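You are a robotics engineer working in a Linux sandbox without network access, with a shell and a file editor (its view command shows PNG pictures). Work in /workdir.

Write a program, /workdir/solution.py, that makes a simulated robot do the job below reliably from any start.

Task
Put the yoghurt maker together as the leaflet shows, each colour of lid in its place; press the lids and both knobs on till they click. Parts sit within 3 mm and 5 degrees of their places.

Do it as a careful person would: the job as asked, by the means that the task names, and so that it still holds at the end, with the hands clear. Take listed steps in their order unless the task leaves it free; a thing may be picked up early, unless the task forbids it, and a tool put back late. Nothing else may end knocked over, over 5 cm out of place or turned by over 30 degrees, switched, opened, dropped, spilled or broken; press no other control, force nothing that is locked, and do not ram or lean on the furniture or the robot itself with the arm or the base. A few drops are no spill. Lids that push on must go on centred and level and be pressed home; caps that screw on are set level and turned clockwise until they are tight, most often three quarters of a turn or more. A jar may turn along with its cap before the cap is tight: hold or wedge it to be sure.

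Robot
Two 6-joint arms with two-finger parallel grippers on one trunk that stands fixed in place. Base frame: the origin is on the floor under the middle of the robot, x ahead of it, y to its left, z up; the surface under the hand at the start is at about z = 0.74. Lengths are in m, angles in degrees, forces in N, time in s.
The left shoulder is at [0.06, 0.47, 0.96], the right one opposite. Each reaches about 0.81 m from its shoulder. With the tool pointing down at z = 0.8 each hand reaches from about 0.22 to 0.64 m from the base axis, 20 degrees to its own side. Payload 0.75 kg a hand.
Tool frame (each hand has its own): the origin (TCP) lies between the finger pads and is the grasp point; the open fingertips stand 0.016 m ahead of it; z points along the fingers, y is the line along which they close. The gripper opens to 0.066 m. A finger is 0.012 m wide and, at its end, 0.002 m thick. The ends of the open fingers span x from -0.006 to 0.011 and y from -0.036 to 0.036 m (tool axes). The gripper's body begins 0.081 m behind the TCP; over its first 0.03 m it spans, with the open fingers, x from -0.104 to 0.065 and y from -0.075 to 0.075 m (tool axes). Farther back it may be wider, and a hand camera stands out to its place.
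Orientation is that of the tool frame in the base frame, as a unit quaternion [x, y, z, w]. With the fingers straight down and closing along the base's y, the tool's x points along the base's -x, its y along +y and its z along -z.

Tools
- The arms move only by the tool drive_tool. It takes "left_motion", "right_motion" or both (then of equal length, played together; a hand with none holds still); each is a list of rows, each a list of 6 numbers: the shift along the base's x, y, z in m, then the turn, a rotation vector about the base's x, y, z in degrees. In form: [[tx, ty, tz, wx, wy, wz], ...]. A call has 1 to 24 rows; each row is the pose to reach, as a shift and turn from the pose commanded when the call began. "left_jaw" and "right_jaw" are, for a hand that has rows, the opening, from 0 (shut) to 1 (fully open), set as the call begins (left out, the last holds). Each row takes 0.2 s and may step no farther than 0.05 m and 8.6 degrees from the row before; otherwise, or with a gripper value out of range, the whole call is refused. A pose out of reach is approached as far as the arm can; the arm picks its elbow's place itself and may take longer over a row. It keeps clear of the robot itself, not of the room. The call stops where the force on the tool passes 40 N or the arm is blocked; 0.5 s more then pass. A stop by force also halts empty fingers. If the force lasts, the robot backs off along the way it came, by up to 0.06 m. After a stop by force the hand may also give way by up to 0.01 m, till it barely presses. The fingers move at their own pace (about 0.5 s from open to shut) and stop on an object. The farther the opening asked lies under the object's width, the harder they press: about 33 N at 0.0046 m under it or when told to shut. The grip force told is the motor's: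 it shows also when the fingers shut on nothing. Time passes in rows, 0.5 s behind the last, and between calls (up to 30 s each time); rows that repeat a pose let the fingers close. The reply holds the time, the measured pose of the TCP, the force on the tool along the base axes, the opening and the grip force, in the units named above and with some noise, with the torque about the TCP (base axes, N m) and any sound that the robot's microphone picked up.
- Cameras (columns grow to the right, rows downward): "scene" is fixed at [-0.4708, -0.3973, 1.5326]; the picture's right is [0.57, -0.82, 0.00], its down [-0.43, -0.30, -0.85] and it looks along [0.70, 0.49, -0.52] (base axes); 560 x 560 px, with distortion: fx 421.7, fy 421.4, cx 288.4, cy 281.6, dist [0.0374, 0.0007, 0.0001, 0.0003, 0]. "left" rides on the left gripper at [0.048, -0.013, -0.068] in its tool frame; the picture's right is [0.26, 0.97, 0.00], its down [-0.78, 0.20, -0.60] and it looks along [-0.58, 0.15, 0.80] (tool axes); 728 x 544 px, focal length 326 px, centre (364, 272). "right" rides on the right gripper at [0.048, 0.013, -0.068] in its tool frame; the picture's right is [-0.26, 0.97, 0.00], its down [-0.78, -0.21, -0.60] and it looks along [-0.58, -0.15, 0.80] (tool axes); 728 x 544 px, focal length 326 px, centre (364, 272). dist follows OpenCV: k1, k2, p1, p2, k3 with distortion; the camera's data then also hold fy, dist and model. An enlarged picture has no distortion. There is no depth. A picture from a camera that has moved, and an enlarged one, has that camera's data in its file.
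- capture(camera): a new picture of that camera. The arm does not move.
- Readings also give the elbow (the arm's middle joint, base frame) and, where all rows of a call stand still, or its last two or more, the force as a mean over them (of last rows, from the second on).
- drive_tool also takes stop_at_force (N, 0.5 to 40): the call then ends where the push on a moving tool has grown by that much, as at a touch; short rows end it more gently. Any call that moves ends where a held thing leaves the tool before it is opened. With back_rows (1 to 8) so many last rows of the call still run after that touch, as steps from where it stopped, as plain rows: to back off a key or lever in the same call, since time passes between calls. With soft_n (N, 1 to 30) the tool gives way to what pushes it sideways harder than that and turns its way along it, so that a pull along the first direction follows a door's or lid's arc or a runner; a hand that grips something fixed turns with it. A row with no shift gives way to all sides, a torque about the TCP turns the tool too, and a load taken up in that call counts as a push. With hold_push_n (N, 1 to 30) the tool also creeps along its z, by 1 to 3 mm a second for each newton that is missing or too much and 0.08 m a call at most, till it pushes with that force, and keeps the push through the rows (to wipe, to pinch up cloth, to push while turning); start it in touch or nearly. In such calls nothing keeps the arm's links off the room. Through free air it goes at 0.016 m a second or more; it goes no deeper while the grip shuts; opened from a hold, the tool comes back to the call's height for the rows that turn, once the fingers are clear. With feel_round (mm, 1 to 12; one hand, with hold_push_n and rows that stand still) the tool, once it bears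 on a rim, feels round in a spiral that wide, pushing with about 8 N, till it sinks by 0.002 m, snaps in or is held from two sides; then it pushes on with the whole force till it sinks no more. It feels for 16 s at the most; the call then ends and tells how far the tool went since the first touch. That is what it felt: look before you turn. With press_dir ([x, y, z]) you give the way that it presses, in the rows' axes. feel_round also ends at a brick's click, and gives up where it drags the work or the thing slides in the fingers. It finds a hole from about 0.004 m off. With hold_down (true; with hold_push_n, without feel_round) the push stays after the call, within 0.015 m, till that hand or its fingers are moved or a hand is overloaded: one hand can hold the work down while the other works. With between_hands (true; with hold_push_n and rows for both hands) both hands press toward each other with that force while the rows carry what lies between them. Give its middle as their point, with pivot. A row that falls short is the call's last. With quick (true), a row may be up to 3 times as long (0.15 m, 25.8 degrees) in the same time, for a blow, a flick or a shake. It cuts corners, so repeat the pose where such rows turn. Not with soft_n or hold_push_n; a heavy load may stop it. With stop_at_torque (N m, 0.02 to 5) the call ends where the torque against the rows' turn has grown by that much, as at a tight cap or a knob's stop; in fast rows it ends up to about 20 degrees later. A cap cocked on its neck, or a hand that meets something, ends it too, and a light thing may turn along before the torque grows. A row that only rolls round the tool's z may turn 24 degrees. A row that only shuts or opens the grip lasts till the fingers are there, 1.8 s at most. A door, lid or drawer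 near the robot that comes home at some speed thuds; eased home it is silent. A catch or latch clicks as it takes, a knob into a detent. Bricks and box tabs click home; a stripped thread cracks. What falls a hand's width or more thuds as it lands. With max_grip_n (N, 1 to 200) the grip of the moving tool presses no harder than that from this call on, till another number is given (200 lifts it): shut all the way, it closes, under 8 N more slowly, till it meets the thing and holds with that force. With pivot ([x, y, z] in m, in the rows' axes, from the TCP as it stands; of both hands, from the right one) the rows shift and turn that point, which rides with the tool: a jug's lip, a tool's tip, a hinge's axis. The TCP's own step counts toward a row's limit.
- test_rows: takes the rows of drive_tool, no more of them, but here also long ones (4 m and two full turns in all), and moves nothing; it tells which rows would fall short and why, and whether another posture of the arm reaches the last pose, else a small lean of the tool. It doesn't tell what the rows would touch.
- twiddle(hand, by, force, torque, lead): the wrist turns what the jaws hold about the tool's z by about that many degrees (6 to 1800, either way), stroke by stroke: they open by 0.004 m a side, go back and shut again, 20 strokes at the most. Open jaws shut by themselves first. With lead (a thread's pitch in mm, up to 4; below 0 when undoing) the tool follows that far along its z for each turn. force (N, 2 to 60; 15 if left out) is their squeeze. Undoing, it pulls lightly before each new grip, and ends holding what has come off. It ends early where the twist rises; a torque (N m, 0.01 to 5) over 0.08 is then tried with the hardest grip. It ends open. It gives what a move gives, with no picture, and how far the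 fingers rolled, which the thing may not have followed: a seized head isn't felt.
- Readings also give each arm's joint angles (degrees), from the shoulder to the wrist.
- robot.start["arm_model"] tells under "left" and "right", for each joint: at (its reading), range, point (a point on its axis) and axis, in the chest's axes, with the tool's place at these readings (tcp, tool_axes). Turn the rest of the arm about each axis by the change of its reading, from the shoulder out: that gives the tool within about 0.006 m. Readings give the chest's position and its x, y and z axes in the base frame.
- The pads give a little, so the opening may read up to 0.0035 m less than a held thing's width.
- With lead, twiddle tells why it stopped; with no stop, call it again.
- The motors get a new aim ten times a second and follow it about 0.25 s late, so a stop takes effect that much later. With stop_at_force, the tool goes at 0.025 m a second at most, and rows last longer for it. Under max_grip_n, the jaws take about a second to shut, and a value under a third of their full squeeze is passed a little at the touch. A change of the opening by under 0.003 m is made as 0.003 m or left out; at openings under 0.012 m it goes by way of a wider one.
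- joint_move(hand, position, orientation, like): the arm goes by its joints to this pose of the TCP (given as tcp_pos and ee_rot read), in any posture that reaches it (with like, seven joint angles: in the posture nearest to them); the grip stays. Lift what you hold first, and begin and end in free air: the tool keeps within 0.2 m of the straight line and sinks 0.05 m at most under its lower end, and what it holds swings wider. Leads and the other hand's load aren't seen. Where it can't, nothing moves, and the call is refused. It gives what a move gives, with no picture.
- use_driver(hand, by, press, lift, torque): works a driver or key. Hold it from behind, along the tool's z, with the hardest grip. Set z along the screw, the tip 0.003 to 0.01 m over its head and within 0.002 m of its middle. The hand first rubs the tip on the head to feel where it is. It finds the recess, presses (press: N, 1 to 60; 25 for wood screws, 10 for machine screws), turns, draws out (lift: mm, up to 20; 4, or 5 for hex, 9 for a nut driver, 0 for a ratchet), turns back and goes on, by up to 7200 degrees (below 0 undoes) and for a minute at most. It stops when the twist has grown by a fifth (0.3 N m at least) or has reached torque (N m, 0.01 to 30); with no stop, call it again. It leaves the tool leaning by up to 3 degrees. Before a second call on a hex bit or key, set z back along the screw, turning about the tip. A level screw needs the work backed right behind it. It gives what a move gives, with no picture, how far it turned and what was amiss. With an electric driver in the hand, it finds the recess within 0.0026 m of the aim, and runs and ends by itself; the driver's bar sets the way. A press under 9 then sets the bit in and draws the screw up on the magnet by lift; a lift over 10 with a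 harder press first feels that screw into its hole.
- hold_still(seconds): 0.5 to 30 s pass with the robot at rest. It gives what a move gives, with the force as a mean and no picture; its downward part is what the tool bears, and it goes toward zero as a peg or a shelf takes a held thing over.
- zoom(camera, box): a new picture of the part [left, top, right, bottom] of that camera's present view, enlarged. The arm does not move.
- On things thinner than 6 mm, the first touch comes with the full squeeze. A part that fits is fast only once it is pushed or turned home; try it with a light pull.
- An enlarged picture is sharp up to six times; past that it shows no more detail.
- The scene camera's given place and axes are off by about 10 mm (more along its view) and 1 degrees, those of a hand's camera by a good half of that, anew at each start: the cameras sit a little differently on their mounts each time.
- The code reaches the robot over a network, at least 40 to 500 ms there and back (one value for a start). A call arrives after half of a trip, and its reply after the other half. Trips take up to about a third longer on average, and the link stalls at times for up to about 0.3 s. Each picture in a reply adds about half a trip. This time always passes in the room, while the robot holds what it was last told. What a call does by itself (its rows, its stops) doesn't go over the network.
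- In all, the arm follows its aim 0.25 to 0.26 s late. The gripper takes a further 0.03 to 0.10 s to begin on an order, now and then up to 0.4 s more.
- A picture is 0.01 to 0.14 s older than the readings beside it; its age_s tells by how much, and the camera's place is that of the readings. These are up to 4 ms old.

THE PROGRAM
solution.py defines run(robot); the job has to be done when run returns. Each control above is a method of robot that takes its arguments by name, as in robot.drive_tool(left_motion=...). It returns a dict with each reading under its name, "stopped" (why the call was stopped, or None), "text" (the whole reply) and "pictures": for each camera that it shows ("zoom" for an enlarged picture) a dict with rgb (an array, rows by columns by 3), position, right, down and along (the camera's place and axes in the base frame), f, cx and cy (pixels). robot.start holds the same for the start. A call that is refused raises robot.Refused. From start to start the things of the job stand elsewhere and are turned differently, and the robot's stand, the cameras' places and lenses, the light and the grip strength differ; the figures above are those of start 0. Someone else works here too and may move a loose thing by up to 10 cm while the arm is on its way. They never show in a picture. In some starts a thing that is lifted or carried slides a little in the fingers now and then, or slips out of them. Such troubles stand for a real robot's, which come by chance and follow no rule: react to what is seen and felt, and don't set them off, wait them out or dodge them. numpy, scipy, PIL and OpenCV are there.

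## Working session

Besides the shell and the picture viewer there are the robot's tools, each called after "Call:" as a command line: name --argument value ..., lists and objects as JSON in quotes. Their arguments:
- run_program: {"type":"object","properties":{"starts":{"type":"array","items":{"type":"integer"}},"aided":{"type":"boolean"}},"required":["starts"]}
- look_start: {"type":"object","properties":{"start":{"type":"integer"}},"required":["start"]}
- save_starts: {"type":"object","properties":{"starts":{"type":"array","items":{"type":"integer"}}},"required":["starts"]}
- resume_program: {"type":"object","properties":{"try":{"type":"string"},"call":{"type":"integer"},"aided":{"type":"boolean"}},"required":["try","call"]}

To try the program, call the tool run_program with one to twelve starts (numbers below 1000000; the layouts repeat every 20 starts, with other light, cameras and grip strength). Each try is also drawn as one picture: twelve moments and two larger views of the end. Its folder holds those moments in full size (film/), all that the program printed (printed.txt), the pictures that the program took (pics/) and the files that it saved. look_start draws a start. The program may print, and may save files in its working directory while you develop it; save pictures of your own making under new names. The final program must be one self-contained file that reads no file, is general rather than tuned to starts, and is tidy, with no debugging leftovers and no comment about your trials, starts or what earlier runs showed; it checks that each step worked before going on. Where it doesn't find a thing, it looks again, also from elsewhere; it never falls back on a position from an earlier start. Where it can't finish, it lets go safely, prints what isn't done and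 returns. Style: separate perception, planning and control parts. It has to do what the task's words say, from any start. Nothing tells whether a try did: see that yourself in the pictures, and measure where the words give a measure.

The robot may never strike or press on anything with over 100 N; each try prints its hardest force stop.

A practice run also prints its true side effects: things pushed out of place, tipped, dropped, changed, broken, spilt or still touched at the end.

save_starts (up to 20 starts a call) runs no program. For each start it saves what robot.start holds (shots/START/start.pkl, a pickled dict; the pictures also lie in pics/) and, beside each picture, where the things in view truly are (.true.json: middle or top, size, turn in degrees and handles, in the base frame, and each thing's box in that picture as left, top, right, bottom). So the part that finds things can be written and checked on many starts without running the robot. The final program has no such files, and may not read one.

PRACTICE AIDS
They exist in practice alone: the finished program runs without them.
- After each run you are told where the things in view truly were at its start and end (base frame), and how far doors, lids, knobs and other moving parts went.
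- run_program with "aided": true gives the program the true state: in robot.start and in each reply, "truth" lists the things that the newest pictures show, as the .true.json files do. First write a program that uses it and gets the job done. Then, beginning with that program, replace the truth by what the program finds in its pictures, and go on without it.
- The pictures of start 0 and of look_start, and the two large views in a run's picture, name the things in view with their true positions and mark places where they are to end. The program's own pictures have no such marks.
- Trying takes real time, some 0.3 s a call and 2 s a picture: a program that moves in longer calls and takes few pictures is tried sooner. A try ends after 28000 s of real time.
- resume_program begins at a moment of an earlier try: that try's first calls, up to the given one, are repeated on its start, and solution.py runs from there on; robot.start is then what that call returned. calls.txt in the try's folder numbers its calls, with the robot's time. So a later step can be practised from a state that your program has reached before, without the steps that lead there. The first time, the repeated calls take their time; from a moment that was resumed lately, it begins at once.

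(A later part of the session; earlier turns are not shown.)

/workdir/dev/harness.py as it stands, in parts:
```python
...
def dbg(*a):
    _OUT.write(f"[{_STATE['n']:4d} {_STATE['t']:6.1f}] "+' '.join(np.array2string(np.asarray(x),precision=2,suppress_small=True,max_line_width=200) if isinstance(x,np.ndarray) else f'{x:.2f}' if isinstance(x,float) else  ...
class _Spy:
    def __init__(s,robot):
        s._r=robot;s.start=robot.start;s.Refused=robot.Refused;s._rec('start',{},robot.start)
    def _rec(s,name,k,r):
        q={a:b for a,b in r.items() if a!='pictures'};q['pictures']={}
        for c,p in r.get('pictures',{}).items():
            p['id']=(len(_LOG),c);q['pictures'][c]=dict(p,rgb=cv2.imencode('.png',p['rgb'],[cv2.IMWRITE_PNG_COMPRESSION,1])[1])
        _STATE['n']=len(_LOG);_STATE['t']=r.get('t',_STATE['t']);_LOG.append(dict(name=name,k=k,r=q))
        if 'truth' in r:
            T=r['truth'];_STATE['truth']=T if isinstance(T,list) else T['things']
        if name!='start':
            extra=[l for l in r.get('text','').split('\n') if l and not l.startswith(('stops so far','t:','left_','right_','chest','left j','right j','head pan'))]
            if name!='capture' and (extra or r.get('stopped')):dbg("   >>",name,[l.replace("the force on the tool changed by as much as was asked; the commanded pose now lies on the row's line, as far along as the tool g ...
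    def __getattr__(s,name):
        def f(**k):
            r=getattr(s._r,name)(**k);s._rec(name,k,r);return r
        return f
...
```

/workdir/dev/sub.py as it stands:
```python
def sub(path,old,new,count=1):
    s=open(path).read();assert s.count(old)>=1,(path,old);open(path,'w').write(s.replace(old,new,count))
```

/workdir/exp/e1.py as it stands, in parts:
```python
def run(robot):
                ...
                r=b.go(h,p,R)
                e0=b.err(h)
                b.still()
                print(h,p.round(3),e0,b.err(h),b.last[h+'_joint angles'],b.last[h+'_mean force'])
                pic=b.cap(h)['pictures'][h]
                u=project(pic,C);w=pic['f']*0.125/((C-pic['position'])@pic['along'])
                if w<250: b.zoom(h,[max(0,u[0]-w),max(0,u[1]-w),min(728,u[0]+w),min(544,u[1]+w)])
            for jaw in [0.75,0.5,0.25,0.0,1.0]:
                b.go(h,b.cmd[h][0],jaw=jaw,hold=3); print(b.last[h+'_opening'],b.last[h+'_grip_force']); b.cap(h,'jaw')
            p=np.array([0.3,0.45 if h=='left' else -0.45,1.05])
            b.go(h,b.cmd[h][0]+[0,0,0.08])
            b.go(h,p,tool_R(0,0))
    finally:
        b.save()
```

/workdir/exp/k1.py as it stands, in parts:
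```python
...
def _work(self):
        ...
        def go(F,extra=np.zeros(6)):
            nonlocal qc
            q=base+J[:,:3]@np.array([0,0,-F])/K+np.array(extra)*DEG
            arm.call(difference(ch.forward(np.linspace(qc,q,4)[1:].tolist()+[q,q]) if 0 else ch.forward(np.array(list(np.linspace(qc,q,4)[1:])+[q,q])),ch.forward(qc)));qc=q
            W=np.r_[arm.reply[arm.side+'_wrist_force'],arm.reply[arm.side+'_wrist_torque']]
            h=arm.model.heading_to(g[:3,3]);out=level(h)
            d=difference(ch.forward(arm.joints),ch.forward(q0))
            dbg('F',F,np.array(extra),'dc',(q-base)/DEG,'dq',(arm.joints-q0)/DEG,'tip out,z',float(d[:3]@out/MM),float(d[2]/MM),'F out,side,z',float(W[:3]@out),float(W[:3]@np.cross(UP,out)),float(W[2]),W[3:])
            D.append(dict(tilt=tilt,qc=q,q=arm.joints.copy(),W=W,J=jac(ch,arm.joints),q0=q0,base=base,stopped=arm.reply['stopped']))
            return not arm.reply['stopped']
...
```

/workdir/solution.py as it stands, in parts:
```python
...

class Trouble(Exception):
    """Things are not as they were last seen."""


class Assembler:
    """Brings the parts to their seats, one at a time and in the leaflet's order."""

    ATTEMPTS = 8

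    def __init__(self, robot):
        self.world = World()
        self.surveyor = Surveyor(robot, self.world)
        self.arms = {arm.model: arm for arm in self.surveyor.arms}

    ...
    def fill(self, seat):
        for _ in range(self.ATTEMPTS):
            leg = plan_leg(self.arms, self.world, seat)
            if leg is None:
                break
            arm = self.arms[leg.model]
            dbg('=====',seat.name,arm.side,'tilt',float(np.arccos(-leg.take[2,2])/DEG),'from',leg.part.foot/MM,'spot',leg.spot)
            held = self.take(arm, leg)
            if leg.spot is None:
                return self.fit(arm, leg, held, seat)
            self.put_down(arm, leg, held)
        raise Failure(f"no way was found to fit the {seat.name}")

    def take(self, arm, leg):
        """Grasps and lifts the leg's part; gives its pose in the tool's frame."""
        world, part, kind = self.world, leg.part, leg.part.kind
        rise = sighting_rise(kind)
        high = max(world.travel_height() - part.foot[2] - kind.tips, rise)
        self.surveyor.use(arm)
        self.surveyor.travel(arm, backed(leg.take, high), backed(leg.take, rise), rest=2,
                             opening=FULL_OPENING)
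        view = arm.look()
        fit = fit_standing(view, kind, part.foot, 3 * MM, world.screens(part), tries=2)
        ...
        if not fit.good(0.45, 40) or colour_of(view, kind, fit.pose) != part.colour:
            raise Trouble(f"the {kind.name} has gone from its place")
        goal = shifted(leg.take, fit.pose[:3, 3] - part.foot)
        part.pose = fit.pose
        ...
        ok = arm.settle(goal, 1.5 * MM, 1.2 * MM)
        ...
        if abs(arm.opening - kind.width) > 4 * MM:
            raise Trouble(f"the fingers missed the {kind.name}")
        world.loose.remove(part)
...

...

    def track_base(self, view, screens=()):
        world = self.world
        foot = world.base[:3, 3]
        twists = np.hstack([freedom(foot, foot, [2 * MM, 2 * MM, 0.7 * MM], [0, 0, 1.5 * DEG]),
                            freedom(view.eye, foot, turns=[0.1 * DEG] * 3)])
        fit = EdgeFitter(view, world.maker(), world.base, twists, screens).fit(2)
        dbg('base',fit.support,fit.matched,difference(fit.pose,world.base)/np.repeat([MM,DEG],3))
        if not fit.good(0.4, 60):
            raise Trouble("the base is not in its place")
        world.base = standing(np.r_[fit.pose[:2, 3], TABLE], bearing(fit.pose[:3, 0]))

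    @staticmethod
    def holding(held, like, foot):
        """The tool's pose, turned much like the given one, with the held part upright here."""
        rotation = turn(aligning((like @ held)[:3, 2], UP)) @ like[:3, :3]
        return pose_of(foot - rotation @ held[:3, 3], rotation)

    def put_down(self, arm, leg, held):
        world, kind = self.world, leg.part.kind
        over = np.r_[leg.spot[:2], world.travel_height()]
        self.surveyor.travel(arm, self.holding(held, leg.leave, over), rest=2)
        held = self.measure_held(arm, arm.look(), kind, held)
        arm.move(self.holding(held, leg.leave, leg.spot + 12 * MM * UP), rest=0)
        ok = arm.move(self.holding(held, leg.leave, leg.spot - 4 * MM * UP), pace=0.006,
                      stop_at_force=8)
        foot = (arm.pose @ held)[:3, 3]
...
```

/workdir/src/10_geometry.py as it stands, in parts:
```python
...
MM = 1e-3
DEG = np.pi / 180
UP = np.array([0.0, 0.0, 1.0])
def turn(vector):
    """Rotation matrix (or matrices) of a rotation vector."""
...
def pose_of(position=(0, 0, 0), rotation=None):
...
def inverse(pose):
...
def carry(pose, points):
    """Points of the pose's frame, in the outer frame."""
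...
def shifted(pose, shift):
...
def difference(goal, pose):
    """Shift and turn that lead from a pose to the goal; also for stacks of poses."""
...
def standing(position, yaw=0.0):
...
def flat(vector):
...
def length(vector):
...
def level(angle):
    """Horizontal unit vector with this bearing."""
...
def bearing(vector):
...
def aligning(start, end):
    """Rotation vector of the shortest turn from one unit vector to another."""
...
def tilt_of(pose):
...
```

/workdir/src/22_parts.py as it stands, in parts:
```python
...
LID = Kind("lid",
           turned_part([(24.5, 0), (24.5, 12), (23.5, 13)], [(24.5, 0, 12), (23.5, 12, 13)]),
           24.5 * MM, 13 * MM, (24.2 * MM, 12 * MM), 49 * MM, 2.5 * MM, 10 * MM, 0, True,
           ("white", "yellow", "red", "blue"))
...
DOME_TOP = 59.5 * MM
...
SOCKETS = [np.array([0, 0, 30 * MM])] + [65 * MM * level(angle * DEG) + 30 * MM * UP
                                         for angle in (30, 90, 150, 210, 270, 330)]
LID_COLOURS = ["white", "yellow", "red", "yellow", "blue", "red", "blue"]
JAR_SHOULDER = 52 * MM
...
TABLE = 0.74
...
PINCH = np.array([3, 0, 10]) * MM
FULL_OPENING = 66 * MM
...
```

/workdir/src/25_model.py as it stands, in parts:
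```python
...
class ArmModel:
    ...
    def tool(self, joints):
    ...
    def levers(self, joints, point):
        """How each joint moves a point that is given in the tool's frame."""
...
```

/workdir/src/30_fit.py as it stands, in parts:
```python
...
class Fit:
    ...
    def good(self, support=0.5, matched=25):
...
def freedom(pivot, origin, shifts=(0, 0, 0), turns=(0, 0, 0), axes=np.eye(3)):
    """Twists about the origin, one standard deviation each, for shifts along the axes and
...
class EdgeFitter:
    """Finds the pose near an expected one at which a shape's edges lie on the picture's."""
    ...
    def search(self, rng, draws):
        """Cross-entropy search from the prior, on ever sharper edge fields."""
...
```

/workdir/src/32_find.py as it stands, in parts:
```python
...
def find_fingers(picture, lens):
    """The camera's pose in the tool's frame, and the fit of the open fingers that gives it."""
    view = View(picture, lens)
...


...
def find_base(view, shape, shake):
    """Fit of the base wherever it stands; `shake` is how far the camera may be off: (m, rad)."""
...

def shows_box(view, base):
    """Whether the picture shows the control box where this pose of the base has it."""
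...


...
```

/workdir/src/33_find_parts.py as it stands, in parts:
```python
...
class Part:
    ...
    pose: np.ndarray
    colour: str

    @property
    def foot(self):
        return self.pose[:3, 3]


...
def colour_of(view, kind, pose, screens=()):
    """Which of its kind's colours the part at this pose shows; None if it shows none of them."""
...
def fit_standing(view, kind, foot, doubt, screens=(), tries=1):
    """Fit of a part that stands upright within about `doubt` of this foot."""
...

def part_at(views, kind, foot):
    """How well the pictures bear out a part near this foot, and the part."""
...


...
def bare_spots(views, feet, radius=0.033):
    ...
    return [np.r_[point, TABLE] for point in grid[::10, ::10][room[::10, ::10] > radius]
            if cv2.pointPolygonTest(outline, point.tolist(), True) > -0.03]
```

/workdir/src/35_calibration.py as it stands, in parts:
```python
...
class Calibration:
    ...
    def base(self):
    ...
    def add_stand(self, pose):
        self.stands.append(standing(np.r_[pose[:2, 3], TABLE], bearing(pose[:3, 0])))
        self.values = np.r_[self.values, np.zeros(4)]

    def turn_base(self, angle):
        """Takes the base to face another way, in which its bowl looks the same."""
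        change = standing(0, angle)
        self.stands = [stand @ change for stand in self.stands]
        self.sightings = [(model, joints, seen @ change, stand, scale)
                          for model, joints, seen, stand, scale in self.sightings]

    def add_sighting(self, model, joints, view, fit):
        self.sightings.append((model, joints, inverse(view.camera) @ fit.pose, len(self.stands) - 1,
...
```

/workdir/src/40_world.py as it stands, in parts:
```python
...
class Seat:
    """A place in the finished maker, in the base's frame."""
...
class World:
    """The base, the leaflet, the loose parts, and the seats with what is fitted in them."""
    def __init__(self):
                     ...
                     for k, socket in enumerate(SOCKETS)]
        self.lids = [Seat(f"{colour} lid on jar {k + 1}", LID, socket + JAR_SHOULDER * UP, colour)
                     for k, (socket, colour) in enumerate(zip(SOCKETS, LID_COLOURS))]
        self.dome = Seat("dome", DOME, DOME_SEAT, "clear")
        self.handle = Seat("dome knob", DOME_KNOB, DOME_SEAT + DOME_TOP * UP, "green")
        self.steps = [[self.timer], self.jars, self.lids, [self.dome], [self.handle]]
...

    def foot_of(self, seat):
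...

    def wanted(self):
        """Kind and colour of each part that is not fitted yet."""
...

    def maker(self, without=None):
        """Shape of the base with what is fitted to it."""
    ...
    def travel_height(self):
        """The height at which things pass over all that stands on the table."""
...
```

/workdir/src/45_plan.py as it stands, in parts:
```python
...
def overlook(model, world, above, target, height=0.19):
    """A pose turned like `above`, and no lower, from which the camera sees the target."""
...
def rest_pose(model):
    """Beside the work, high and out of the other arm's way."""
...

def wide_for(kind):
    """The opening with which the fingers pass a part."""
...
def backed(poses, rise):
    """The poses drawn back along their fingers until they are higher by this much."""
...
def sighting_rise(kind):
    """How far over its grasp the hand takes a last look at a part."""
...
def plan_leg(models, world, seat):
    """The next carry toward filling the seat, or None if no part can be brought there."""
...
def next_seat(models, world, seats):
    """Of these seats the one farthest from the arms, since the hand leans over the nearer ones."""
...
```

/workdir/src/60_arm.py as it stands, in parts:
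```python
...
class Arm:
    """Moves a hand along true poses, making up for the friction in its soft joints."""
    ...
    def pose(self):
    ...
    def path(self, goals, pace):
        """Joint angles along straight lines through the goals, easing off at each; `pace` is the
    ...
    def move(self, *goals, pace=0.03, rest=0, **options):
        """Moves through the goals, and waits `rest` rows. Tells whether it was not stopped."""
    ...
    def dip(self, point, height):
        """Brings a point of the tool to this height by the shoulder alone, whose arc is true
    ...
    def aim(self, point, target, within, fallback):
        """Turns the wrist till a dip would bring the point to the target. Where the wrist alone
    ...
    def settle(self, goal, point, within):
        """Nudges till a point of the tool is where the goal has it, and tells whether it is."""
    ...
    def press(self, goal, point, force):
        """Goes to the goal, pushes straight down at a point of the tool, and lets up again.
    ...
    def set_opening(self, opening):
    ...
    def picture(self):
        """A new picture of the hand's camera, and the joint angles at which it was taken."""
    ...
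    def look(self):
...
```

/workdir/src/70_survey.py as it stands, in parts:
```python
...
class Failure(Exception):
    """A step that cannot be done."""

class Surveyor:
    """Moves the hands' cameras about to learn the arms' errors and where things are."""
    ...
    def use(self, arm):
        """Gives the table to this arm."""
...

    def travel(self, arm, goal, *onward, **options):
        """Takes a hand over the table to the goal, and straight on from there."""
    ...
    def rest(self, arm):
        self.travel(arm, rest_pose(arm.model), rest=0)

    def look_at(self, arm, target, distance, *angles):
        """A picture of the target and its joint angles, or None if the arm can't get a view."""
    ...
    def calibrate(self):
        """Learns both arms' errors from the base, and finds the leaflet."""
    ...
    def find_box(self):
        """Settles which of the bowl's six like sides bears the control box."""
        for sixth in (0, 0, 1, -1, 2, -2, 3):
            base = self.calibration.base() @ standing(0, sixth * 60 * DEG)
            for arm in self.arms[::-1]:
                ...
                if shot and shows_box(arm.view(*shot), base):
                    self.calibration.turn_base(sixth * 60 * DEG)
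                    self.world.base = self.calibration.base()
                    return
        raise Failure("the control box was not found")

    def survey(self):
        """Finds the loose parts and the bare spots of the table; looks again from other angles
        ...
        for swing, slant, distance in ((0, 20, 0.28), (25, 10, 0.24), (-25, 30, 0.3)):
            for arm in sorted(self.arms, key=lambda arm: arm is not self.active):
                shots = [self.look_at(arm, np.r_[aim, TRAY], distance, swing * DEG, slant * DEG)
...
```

View /workdir/w/a.png

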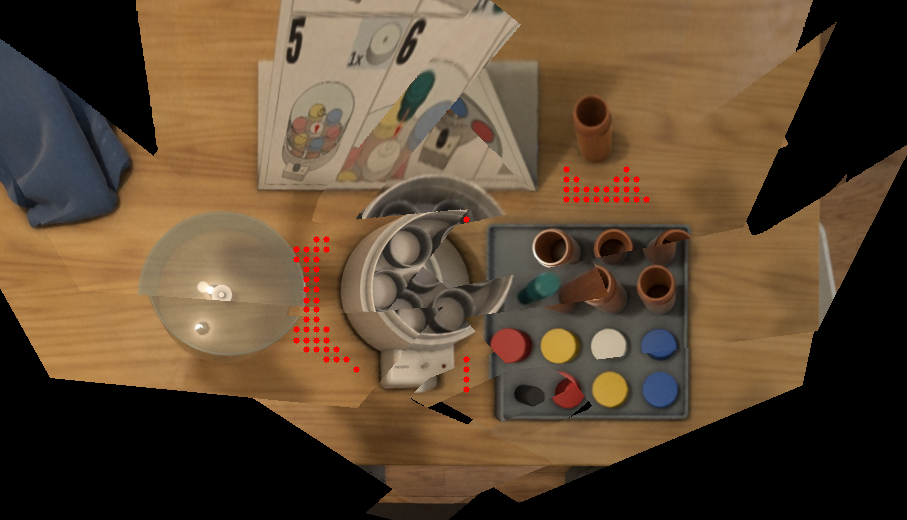

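```bash
cd /workdir; python3 - <<'E'
import sys;sys.path.insert(0,'dev')
from sub import sub
sub('src/33_find_parts.py','True) > -0.03]','True) > -0.04]')
sub('src/35_calibration.py','''    def turn_base(self, angle):
        """Takes the base to face another way, in which its bowl looks the same."""
        change = standing(0, angle)
        self.stands = [stand @ change for stand in self.stands]
        self.sightings = [(model, joints, seen @ change, stand, scale)
                          for model, joints, seen, stand, scale in self.sightings]

''','')
sub('src/40_world.py','''    colour: str
    filled: bool = False
''','''    colour: str
    under: "Seat" = None    # the seat whose part bears this one
    filled: bool = False
''')
sub('src/40_world.py','''        self.lids = [Seat(f"{colour} lid on jar {k + 1}", LID, socket + JAR_SHOULDER * UP, colour)
                     for k, (socket, colour) in enumerate(zip(SOCKETS, LID_COLOURS))]
''','''        self.lids = [Seat(f"{colour} lid on {jar.name}", LID, jar.place + JAR_SHOULDER * UP, colour,
                          jar) for jar, colour in zip(self.jars, LID_COLOURS)]
''')
sub('src/40_world.py','DOME_SEAT + DOME_TOP * UP, "green")','DOME_SEAT + DOME_TOP * UP, "green", self.dome)')
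sub('src/70_survey.py','''            base = self.calibration.base() @ standing(0, sixth * 60 * DEG)''','''            base = self.world.base @ standing(0, sixth * 60 * DEG)''')
sub('src/70_survey.py','''                    self.calibration.turn_base(sixth * 60 * DEG)
                    self.world.base = self.calibration.base()
''','''                    self.world.base = base
''')
sub('src/70_survey.py','''class Surveyor:''','''class Trouble(Exception):
    """Things are not as they were last seen."""


class Surveyor:''')
sub('src/70_survey.py','''        self.travel(arm, rest_pose(arm.model), rest=0)''','''        self.travel(arm, rest_pose(arm.model))''')
sub('src/70_survey.py','''    def survey(self):''','''    def track_base(self, view, screens=()):
        """Follows a small move of the base, and tells whether the picture showed it."""
        fit = fit_base(view, self.world.maker(), self.world.base, screens)
        dbg('base',fit.support,fit.matched,difference(fit.pose,self.world.base)/np.repeat([MM,DEG],3))
        if fit.good(0.4, 60):
            self.world.base = on_table(fit.pose)
        return fit.good(0.4, 60)

    def find_base_again(self):
        world = self.world
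        for distance, swing in ((0.26, 0), (0.32, 20), (0.32, -20)):
            for arm in self.nearest_first():
                shot = self.look_at(arm, world.base[:3, 3] + 0.04 * UP, distance, swing * DEG)
                if shot is None:
                    continue
                view = arm.view(*shot)
                if self.track_base(view):
                    return
                fit = find_base(view, world.maker(), (2 * MM, 0.5 * DEG))
                if fit and fit.good(0.45, 200):
                    world.base = on_table(fit.pose)
                    return self.find_box()
        raise Failure("the base was not found again")

    def survey(self):''')
sub('src/70_survey.py','''            for arm in sorted(self.arms, key=lambda arm: arm is not self.active):''','''            for arm in self.nearest_first():''')
sub('src/70_survey.py','''    def travel(self''','''    def nearest_first(self):
        return sorted(self.arms, key=lambda arm: arm is not self.active)

    def travel(self''')
sub('src/35_calibration.py','self.stands.append(standing(np.r_[pose[:2, 3], TABLE], bearing(pose[:3, 0])))','self.stands.append(on_table(pose))')
sub('src/32_find.py','''def shows_box(''','''def fit_base(view, shape, expected, screens=()):
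    """Fit of the base within a few millimetres of where it is expected."""
    foot = expected[:3, 3]
    twists = np.hstack([freedom(foot, foot, [2 * MM, 2 * MM, 0.7 * MM], [0, 0, 1.5 * DEG]),
                        freedom(view.eye, foot, turns=[0.1 * DEG] * 3)])
    return EdgeFitter(view, shape, expected, twists, screens).fit(2)


def on_table(pose):
    return standing(np.r_[pose[:2, 3], TABLE], bearing(pose[:3, 0]))


def shows_box(''')
sub('src/33_find_parts.py','''def part_at(''','''def fit_held(view, kind, held, doubt):
    """Fit of a part that lies in the fingers about as expected; `doubt` widens the search."""
    expected = view.tool @ held
    twists = freedom(carry(view.tool, PINCH), expected[:3, 3],
                     [2.5 * MM * doubt, 0.7 * MM, 2.5 * MM * doubt],
                     [1 * DEG, 4 * DEG * doubt, 0], view.tool[:3, :3])
    return EdgeFitter(view, kind.shape, expected, twists).fit(2 * doubt)


def fit_seated(view, kind, home, screens):
    """Fit of a part that may sit a little high, askew or off the middle of its seat."""
    twists = freedom(home, home, [1.5 * MM, 1.5 * MM, 2 * MM], [2 * DEG, 2 * DEG, 0])
    return EdgeFitter(view, kind.shape, standing(home), twists, screens, spacing=3).fit(2)


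def part_at(''')
sub('src/45_plan.py','''def wide_for(''','''def holding(held, like, foot):
    """The tool's pose, turned much like the given one, with the held part upright here."""
    rotation = turn(aligning((like @ held)[:3, 2], UP)) @ like[:3, :3]
    return pose_of(foot - rotation @ held[:3, 3], rotation)


def wide_for(''')
E
cat > src/80_job.py <<'E'
# ---------------------------------------------------------------------------
# Control: fetching and fitting the parts.
# ---------------------------------------------------------------------------


class Carry:
    """One leg's work for one arm: taking a part, and putting it down or into its seat."""

    PUSHES = (30, 35, 35)       # N, till the part clicks
    NUDGES = [(0, 0, 0)] * 2 + [1.5 * MM * level(angle * DEG) for angle in (0, 120, 240)]

    def __init__(self, surveyor, arm, leg):
        self.surveyor, self.world, self.arm, self.leg = surveyor, surveyor.world, arm, leg
        self.part, self.kind = leg.part, leg.part.kind
        self.held = None        # the part's pose in the tool's frame

    @property
    def foot(self):
        return (self.arm.pose @ self.held)[:3, 3]

    def gripping(self):
        return abs(self.arm.opening - self.kind.width) < 4 * MM

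    def take(self):
        """Grasps and lifts the part."""
        world, arm, part, kind = self.world, self.arm, self.part, self.kind
        rise = sighting_rise(kind)
        high = max(world.travel_height() - part.foot[2] - kind.tips, rise)
        self.surveyor.use(arm)
        self.surveyor.travel(arm, backed(self.leg.take, high), backed(self.leg.take, rise), rest=2,
                             opening=FULL_OPENING)
        view = arm.look()
        fit = fit_standing(view, kind, part.foot, 3 * MM, world.screens(part), tries=2)
        dbg('sighted',fit.support,fit.matched,(fit.pose[:3,3]-part.foot)/MM,fit.pose[2,3]/MM,colour_of(view,kind,fit.pose))
        if not fit.good(0.45, 40) or colour_of(view, kind, fit.pose) != part.colour:
            raise Trouble(f"the {kind.name} has gone from its place")
        goal = shifted(self.leg.take, fit.pose[:3, 3] - part.foot)
        part.pose = fit.pose
        above = backed(goal, kind.height - kind.tips + 6 * MM)
        arm.move(above, pace=0.015, opening=wide_for(kind))
        dbg('above',(carry(above,PINCH)-carry(arm.pose,PINCH))/MM)
        arm.aim(PINCH, carry(above, PINCH), 2.5 * MM, above)
        arm.move(goal, pace=0.012, stop_at_force=16)
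        dbg('down',(carry(goal,PINCH)-carry(arm.pose,PINCH))/MM)
        arm.settle(goal, PINCH, 1.4 * MM)
        dbg('settled',(carry(goal,PINCH)-carry(arm.pose,PINCH))/MM)
        if length(carry(goal, PINCH) - carry(arm.pose, PINCH)) > 4 * MM:
            raise Trouble(f"something keeps the fingers from the {kind.name}")
        arm.set_opening(0)
        dbg('gripped',arm.opening/MM,arm.reply[arm.side+'_grip_force'])
        if not self.gripping():
            raise Trouble(f"the fingers missed the {kind.name}")
        self.held = inverse(arm.pose) @ part.pose
        self.held[1, 3] = 0
        world.loose.remove(part)
        world.spots.append(part.foot.copy())
        self.lift()

    def lift(self):
        rise = self.world.travel_height() - self.foot[2]
        self.arm.move(shifted(self.arm.pose, rise * UP))
        self.check_grip()

    def check_grip(self):
        if self.arm.opening < self.kind.width / 2:
            self.held = None
            raise Trouble(f"the {self.kind.name} has slipped from the fingers")

    def look_over(self, like, foot, target):
        """Brings the part near this foot, to where the camera sees the target, and measures how
        the part lies in the fingers. Gives the picture."""
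        arm, world = self.arm, self.world
        over = holding(self.held, like, np.r_[foot[:2], world.travel_height()])
        self.surveyor.travel(arm, overlook(arm.model, world, over, target), rest=2)
        self.check_grip()
        view = arm.look()
        for doubt in (1, 3):
            fit = fit_held(view, self.kind, self.held, doubt)
            dbg('held',fit.support,fit.matched,difference(inverse(view.tool)@fit.pose,self.held)/np.repeat([MM,DEG],3),arm.opening/MM)
            if fit.good(0.5, 30):
                self.held = inverse(view.tool) @ fit.pose
                break
        return view

    def put_down(self, like, spot):
        arm = self.arm
        self.look_over(like, spot, spot)
        arm.move(*(holding(self.held, like, np.r_[spot[:2], height])
                   for height in (self.world.travel_height(), spot[2] + 10 * MM)))
        self.check_grip()
        arm.move(holding(self.held, like, spot - 1 * MM * UP), pace=0.006)
        for _ in range(2):
            if self.foot[2] > spot[2] + 1 * MM:
                arm.dip(self.held[:3, 3], spot[2] - 1 * MM)
        dbg('put',(self.foot-spot)/MM,np.array(arm.reply[arm.side+'_wrist_force']))
        self.part.pose = standing(np.r_[self.foot[:2], spot[2]])
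        self.world.loose.append(self.part)
        self.let_go()

    def let_go(self):
        """Opens the fingers and draws them up clear of everything."""
        arm = self.arm
        self.held = None
        arm.set_opening(max(wide_for(self.kind), arm.opening))
        rise = self.world.travel_height() - carry(arm.pose, PINCH)[2] + 8 * MM
        if rise > 0:
            arm.move(shifted(arm.pose, rise * UP))

    def give_up(self):
        """Leaves the hand empty and clear: a part that it still holds goes back."""
        if self.held is None:
            self.let_go()
        else:
            self.put_down(self.leg.take, self.part.foot)

    def fit(self, seat):
        """Sets the part into its seat; tells whether it clicked."""
        for nudge in self.NUDGES:
            home = self.sight_seat(seat) + nudge
            self.arm.sounds = ""
            if self.enter(home) and self.push_home(home):
                seat.filled = True
                self.let_go()
                return "snap" in self.arm.sounds
            self.lift()
        raise Trouble(f"the {seat.name} does not go in")

    def sight_seat(self, seat):
        """Looks at the seat past the held part; gives the point for the part's foot."""
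        world = self.world
        view = self.look_over(self.leg.leave, world.foot_of(seat),
                              carry(world.base, seat.place * [0.4, 0.4, 1]))
        screens = [(self.kind.shape, view.tool @ self.held)]
        if not self.surveyor.track_base(view, screens):
            raise Trouble("the base is not in its place")
        if tilt_of(self.leg.leave @ self.held) > 8 * DEG:
            raise Trouble(f"the {self.kind.name} has turned in the fingers")
        if seat.under:
            foot, kind = world.foot_of(seat.under), seat.under.kind
            twists = freedom(foot, foot, [kind.play, kind.play, 0.3 * MM])
            fit = EdgeFitter(view, kind.shape, standing(foot), twists,
                             screens + world.screens(seat.under), spacing=3).fit(1)
            dbg('under',fit.support,fit.matched,(fit.pose[:3,3]-foot)/MM)
            if fit.good(0.55, 40):
                return world.foot_of(seat) + flat(fit.pose[:3, 3] - foot)
        return world.foot_of(seat)

    def enter(self, home):
        """Lowers the part into the mouth of its seat, and tells whether it went in."""
        arm, point, mouth = self.arm, self.held[:3, 3], home + self.kind.lead * UP
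        slope = arm.model.levers(arm.joints, point)[Arm.SHOULDER[0]]
        top, near, hover = (holding(self.held, self.leg.leave, place) for place in (
            np.r_[home[:2], self.world.travel_height()], mouth + 12 * MM * UP,
            mouth + 4.5 * MM * slope / slope[2]))
        arm.move(top, near)
        self.check_grip()
        arm.move(hover, pace=0.01)
        dbg('hover',(self.foot-home)/MM)
        for _ in range(3):
            if self.foot[2] < mouth[2] + 2 * MM or self.foot[2] > mouth[2] + 8 * MM:
                arm.move(hover, pace=0.01)
        arm.aim(point, mouth, 0.6 * MM, hover)
        dbg('aimed',(self.foot-home)/MM,tilt_of(arm.pose@self.held)/DEG)
        arm.dip(point, mouth[2] - 5.5 * MM)
        dbg('dipped',(self.foot-home)/MM,tilt_of(arm.pose@self.held)/DEG,np.array(arm.reply[arm.side+'_wrist_force']))
        if self.foot[2] > mouth[2] - 3 * MM:
            arm.press(shifted(arm.pose, -2 * MM * UP), point, 6)
            dbg('urged',(self.foot-home)/MM,tilt_of(arm.pose@self.held)/DEG,np.array(arm.reply[arm.side+'_wrist_force']))
        self.check_grip()
        return self.foot[2] < mouth[2] - 2.5 * MM

    def push_home(self, home):
        """Presses the part till it clicks, or eases it down; tells whether it is to stay."""
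        arm = self.arm
        for force in self.PUSHES if self.kind.clicks else (4, 8):
            goal = holding(self.held, arm.pose, np.r_[self.foot[:2], home[2] - 1 * MM])
            arm.press(goal, self.held[:3, 3] + self.held[:3, 2] * self.kind.tips, force)
            dbg('pressed',force,(self.foot-home)/MM,tilt_of(arm.pose@self.held)/DEG,np.array(arm.reply[arm.side+'_wrist_force']),arm.opening/MM)
            if "snap" in arm.sounds or not self.kind.clicks and self.foot[2] < home[2] + 2 * MM:
                return True
        return self.kind.clicks and self.foot[2] < home[2] + 4 * MM


class Assembler:
    """Brings the parts to their seats, one at a time and in the leaflet's order."""

    LEGS = 4
    SETBACKS = 14

    def __init__(self, robot):
        self.world = World()
        self.surveyor = Surveyor(robot, self.world)
        self.arms = {arm.model: arm for arm in self.surveyor.arms}

    def assemble(self):
        self.surveyor.calibrate()
        self.surveyor.survey()
        self.work()

    def work(self):
        setbacks = 0
        while empty := self.world.next_seats():
            try:
                self.fill(next_seat(self.arms, self.world, empty))
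            except Trouble as trouble:
                setbacks += 1
                dbg('TROUBLE',trouble)
                if setbacks > self.SETBACKS:
                    raise Failure(str(trouble)) from trouble
                print(f"Looking again: {trouble}.")
                self.surveyor.find_base_again()
                self.surveyor.survey()
        for arm in self.arms.values():
            self.surveyor.rest(arm)

    def fill(self, seat):
        for _ in range(self.LEGS):
            leg = plan_leg(self.arms, self.world, seat)
            if leg is None:
                break
            job = Carry(self.surveyor, self.arms[leg.model], leg)
            dbg('=====',seat.name,job.arm.side,'tilt',180-tilt_of(leg.take)/DEG,'from',leg.part.foot/MM,'spot',leg.spot)
            try:
                job.take()
                if leg.spot is None:
                    return self.confirm(job.arm, seat, job.fit(seat))
                job.put_down(leg.leave, leg.spot)
            except Trouble:
                job.give_up()
                raise
        raise Trouble(f"no way was found to fit the {seat.name}")

    def confirm(self, arm, seat, clicked):
        world = self.world
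        home = world.foot_of(seat)
        self.surveyor.travel(arm, overlook(arm.model, world, arm.pose, carry(world.base, seat.place * [0.4, 0.4, 1])),
                             rest=2, opening=FULL_OPENING)
        view = arm.look()
        self.surveyor.track_base(view)
        home = world.foot_of(seat)
        fit = fit_seated(view, seat.kind, home, world.screens(seat))
        dbg('seated',clicked,fit.support,fit.matched,(fit.pose[:3,3]-home)/MM,tilt_of(fit.pose)/DEG)


def run(robot):
    Assembler(robot).assemble()
E
python3 - <<'E'
import sys;sys.path.insert(0,'/workdir/dev')
from sub import sub
sub('/workdir/src/40_world.py','''    def wanted(self):''','''    def next_seats(self):
        """The empty seats of the first step that is not finished."""
        empty = ([seat for seat in step if not seat.filled] for step in self.steps)
        return next(filter(None, empty), [])

    def wanted(self):''')
sub('/workdir/dev/harness.py','''if name!='capture' and (extra''','''_watch()
            if name!='capture' and (extra''')
sub('/workdir/dev/harness.py','''class _Spy:''','''_SEEN=[]
def _watch():
    # reports loose things that are tilted or stand where none of their kind was before
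    for t in _STATE['truth']:
        c=np.array(t['centre']);tl=t.get('tilt',0)
        if not any(n==t['name'] and np.linalg.norm(c-p)<.004 and abs(tl-l)<4 for n,p,l in _SEEN):
            _SEEN.append((t['name'],c,tl))
            if _STATE['n']>58 and (c[2]<.81 or tl>5) or 'maker'==t['name'][-5:]:dbg('      truth',t['name'],c*1e3,'tilt',tl,'yaw',t['yaw'])
class _Spy:''')
E
dev/build.sh
```

```text
1896 solution.py
```

```bash
cd /workdir && ls && wc -l src/*.py && cat dev/build.sh dev/resume.sh dev/harness.py
```

```text
__pycache__
dev
exp
pics
runs
shots
solution.py
src
start0
w
    9 src/00_head.py
   96 src/10_geometry.py
   86 src/20_shapes.py
  127 src/22_parts.py
  130 src/25_model.py
  204 src/30_fit.py
  130 src/32_find.py
  115 src/33_find_parts.py
   75 src/35_calibration.py
  107 src/40_world.py
  179 src/45_plan.py
  144 src/60_arm.py
  174 src/70_survey.py
  246 src/80_job.py
 1822 total
#!/bin/bash
# usage: dev/build.sh [extra files]  -> solution.py with the harness
cd /workdir; cat src/*.py "$@" dev/harness.py > solution.py; python3 -m py_compile solution.py && wc -l solution.py
#!/bin/bash
# usage: dev/resume.sh RUN CALL [extra] -> solution.py that goes on from the saved state (then resume_program try=RUN call=CALL)
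cd /workdir; python3 - "$1" "$2" > /tmp/resume.py <<'PY'
import sys,glob,base64
d=glob.glob(f'runs/{sys.argv[1]}*')[0];b=open(f'{d}/state_{sys.argv[2]}.pkl','rb').read()
print(f'''
def run(robot):
    import base64
    A=_load(base64.b64decode({base64.b64encode(b)!r}),robot)
    for arm in A.arms.values():arm.note(robot.start)
    A.work()
''')
PY
dev/build.sh /tmp/resume.py "${@:3}"

# ---- development harness (not part of the final program) ----
import pickle as _pickle, time as _time, traceback as _tb
_LOG=[];_FITS=[];_OUT=open('log.txt','w');_STATE=dict(t=0,n=0,truth={},pic=None)
def dbg(*a):
    _OUT.write(f"[{_STATE['n']:4d} {_STATE['t']:6.1f}] "+' '.join(np.array2string(np.asarray(x),precision=2,suppress_small=True,max_line_width=200) if isinstance(x,np.ndarray) else f'{x:.2f}' if isinstance(x,float) else str(x) for x in a)+'\n');_OUT.flush()
_SEEN=[]
def _watch():
    # reports loose things that are tilted or stand where none of their kind was before
    for t in _STATE['truth']:
        c=np.array(t['centre']);tl=t.get('tilt',0)
        if not any(n==t['name'] and np.linalg.norm(c-p)<.004 and abs(tl-l)<4 for n,p,l in _SEEN):
            _SEEN.append((t['name'],c,tl))
            if _STATE['n']>58 and (c[2]<.81 or tl>5) or 'maker'==t['name'][-5:]:dbg('      truth',t['name'],c*1e3,'tilt',tl,'yaw',t['yaw'])
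class _Spy:
    def __init__(s,robot):
        s._r=robot;s.start=robot.start;s.Refused=robot.Refused;s._rec('start',{},robot.start)
    def _rec(s,name,k,r):
        q={a:b for a,b in r.items() if a!='pictures'};q['pictures']={}
        for c,p in r.get('pictures',{}).items():
            p['id']=(len(_LOG),c);q['pictures'][c]=dict(p,rgb=cv2.imencode('.png',p['rgb'],[cv2.IMWRITE_PNG_COMPRESSION,1])[1])
        _STATE['n']=len(_LOG);_STATE['t']=r.get('t',_STATE['t']);_LOG.append(dict(name=name,k=k,r=q))
        if 'truth' in r:
            T=r['truth'];_STATE['truth']=T if isinstance(T,list) else T['things']
        if name!='start':
            extra=[l for l in r.get('text','').split('\n') if l and not l.startswith(('stops so far','t:','left_','right_','chest','left j','right j','head pan'))]
            _watch()
            if name!='capture' and (extra or r.get('stopped')):dbg("   >>",name,[l.replace("the force on the tool changed by as much as was asked; the commanded pose now lies on the row's line, as far along as the tool got","touch") for l in extra])
    def __getattr__(s,name):
        def f(**k):
            r=getattr(s._r,name)(**k);s._rec(name,k,r);return r
        return f
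_vinit=View.__init__
def _vi(self,picture,camera):_vinit(self,picture,camera);self.id=picture.get('id')
View.__init__=_vi
_ofit=EdgeFitter.fit
def _fit(self,*a,**k):
    f=_ofit(self,*a,**k);v=self.view
    _FITS.append(dict(id=v.id,camera=v.camera,covered=np.packbits(v.covered) if not _FITS or _FITS[-1]['id']!=v.id else None,shape=vars(self.shape),expected=self.expected,twists=self.twists,screens=[(vars(a),b) for a,b in self.screens],fit=vars(f),n=_STATE['n']))
    return f
EdgeFitter.fit=_fit
_run=run
def run(robot):
    t0=_time.time()
    try:_run(_Spy(robot))
    except Exception:
        dbg(_tb.format_exc());print(_tb.format_exc()[-1200:])
    finally:
        dbg('real',_time.time()-t0,'cpu',_time.process_time());_pickle.dump((_LOG,_FITS),open('log.pkl','wb'))

# checkpoints: the Assembler's state is pickled before each fill, for resume_program
_ofill=Assembler.fill
def _fill(self,seat):
    import io
    f=io.BytesIO();_dump(self,f);open(f"state_{_STATE['n']}.pkl",'wb').write(f.getvalue())
    return _ofill(self,seat)
def _dump(obj,f):
    class P(_pickle.Pickler):
        def persistent_id(s,o):
            if isinstance(o,_Spy):return 'robot'
            if isinstance(o,Kind):return 'K'+o.name
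            if isinstance(o,type) and globals().get(o.__name__) is o and o.__module__==__name__:return 'C'+o.__name__
            if isinstance(o,dict) and 'text' in o:return 'reply'
    P(f,2).dump(obj)
def _load(path,robot):
    class U(_pickle.Unpickler):
        def persistent_load(s,i):
            if i=='robot':return robot
            if i=='reply':return robot.start
            if i[0]=='C':return globals()[i[1:]]
            return [k for k in globals().values() if isinstance(k,Kind) and k.name==i[1:]][0]
    import io
    return U(io.BytesIO(path)).load()
Assembler.fill=_fill
```

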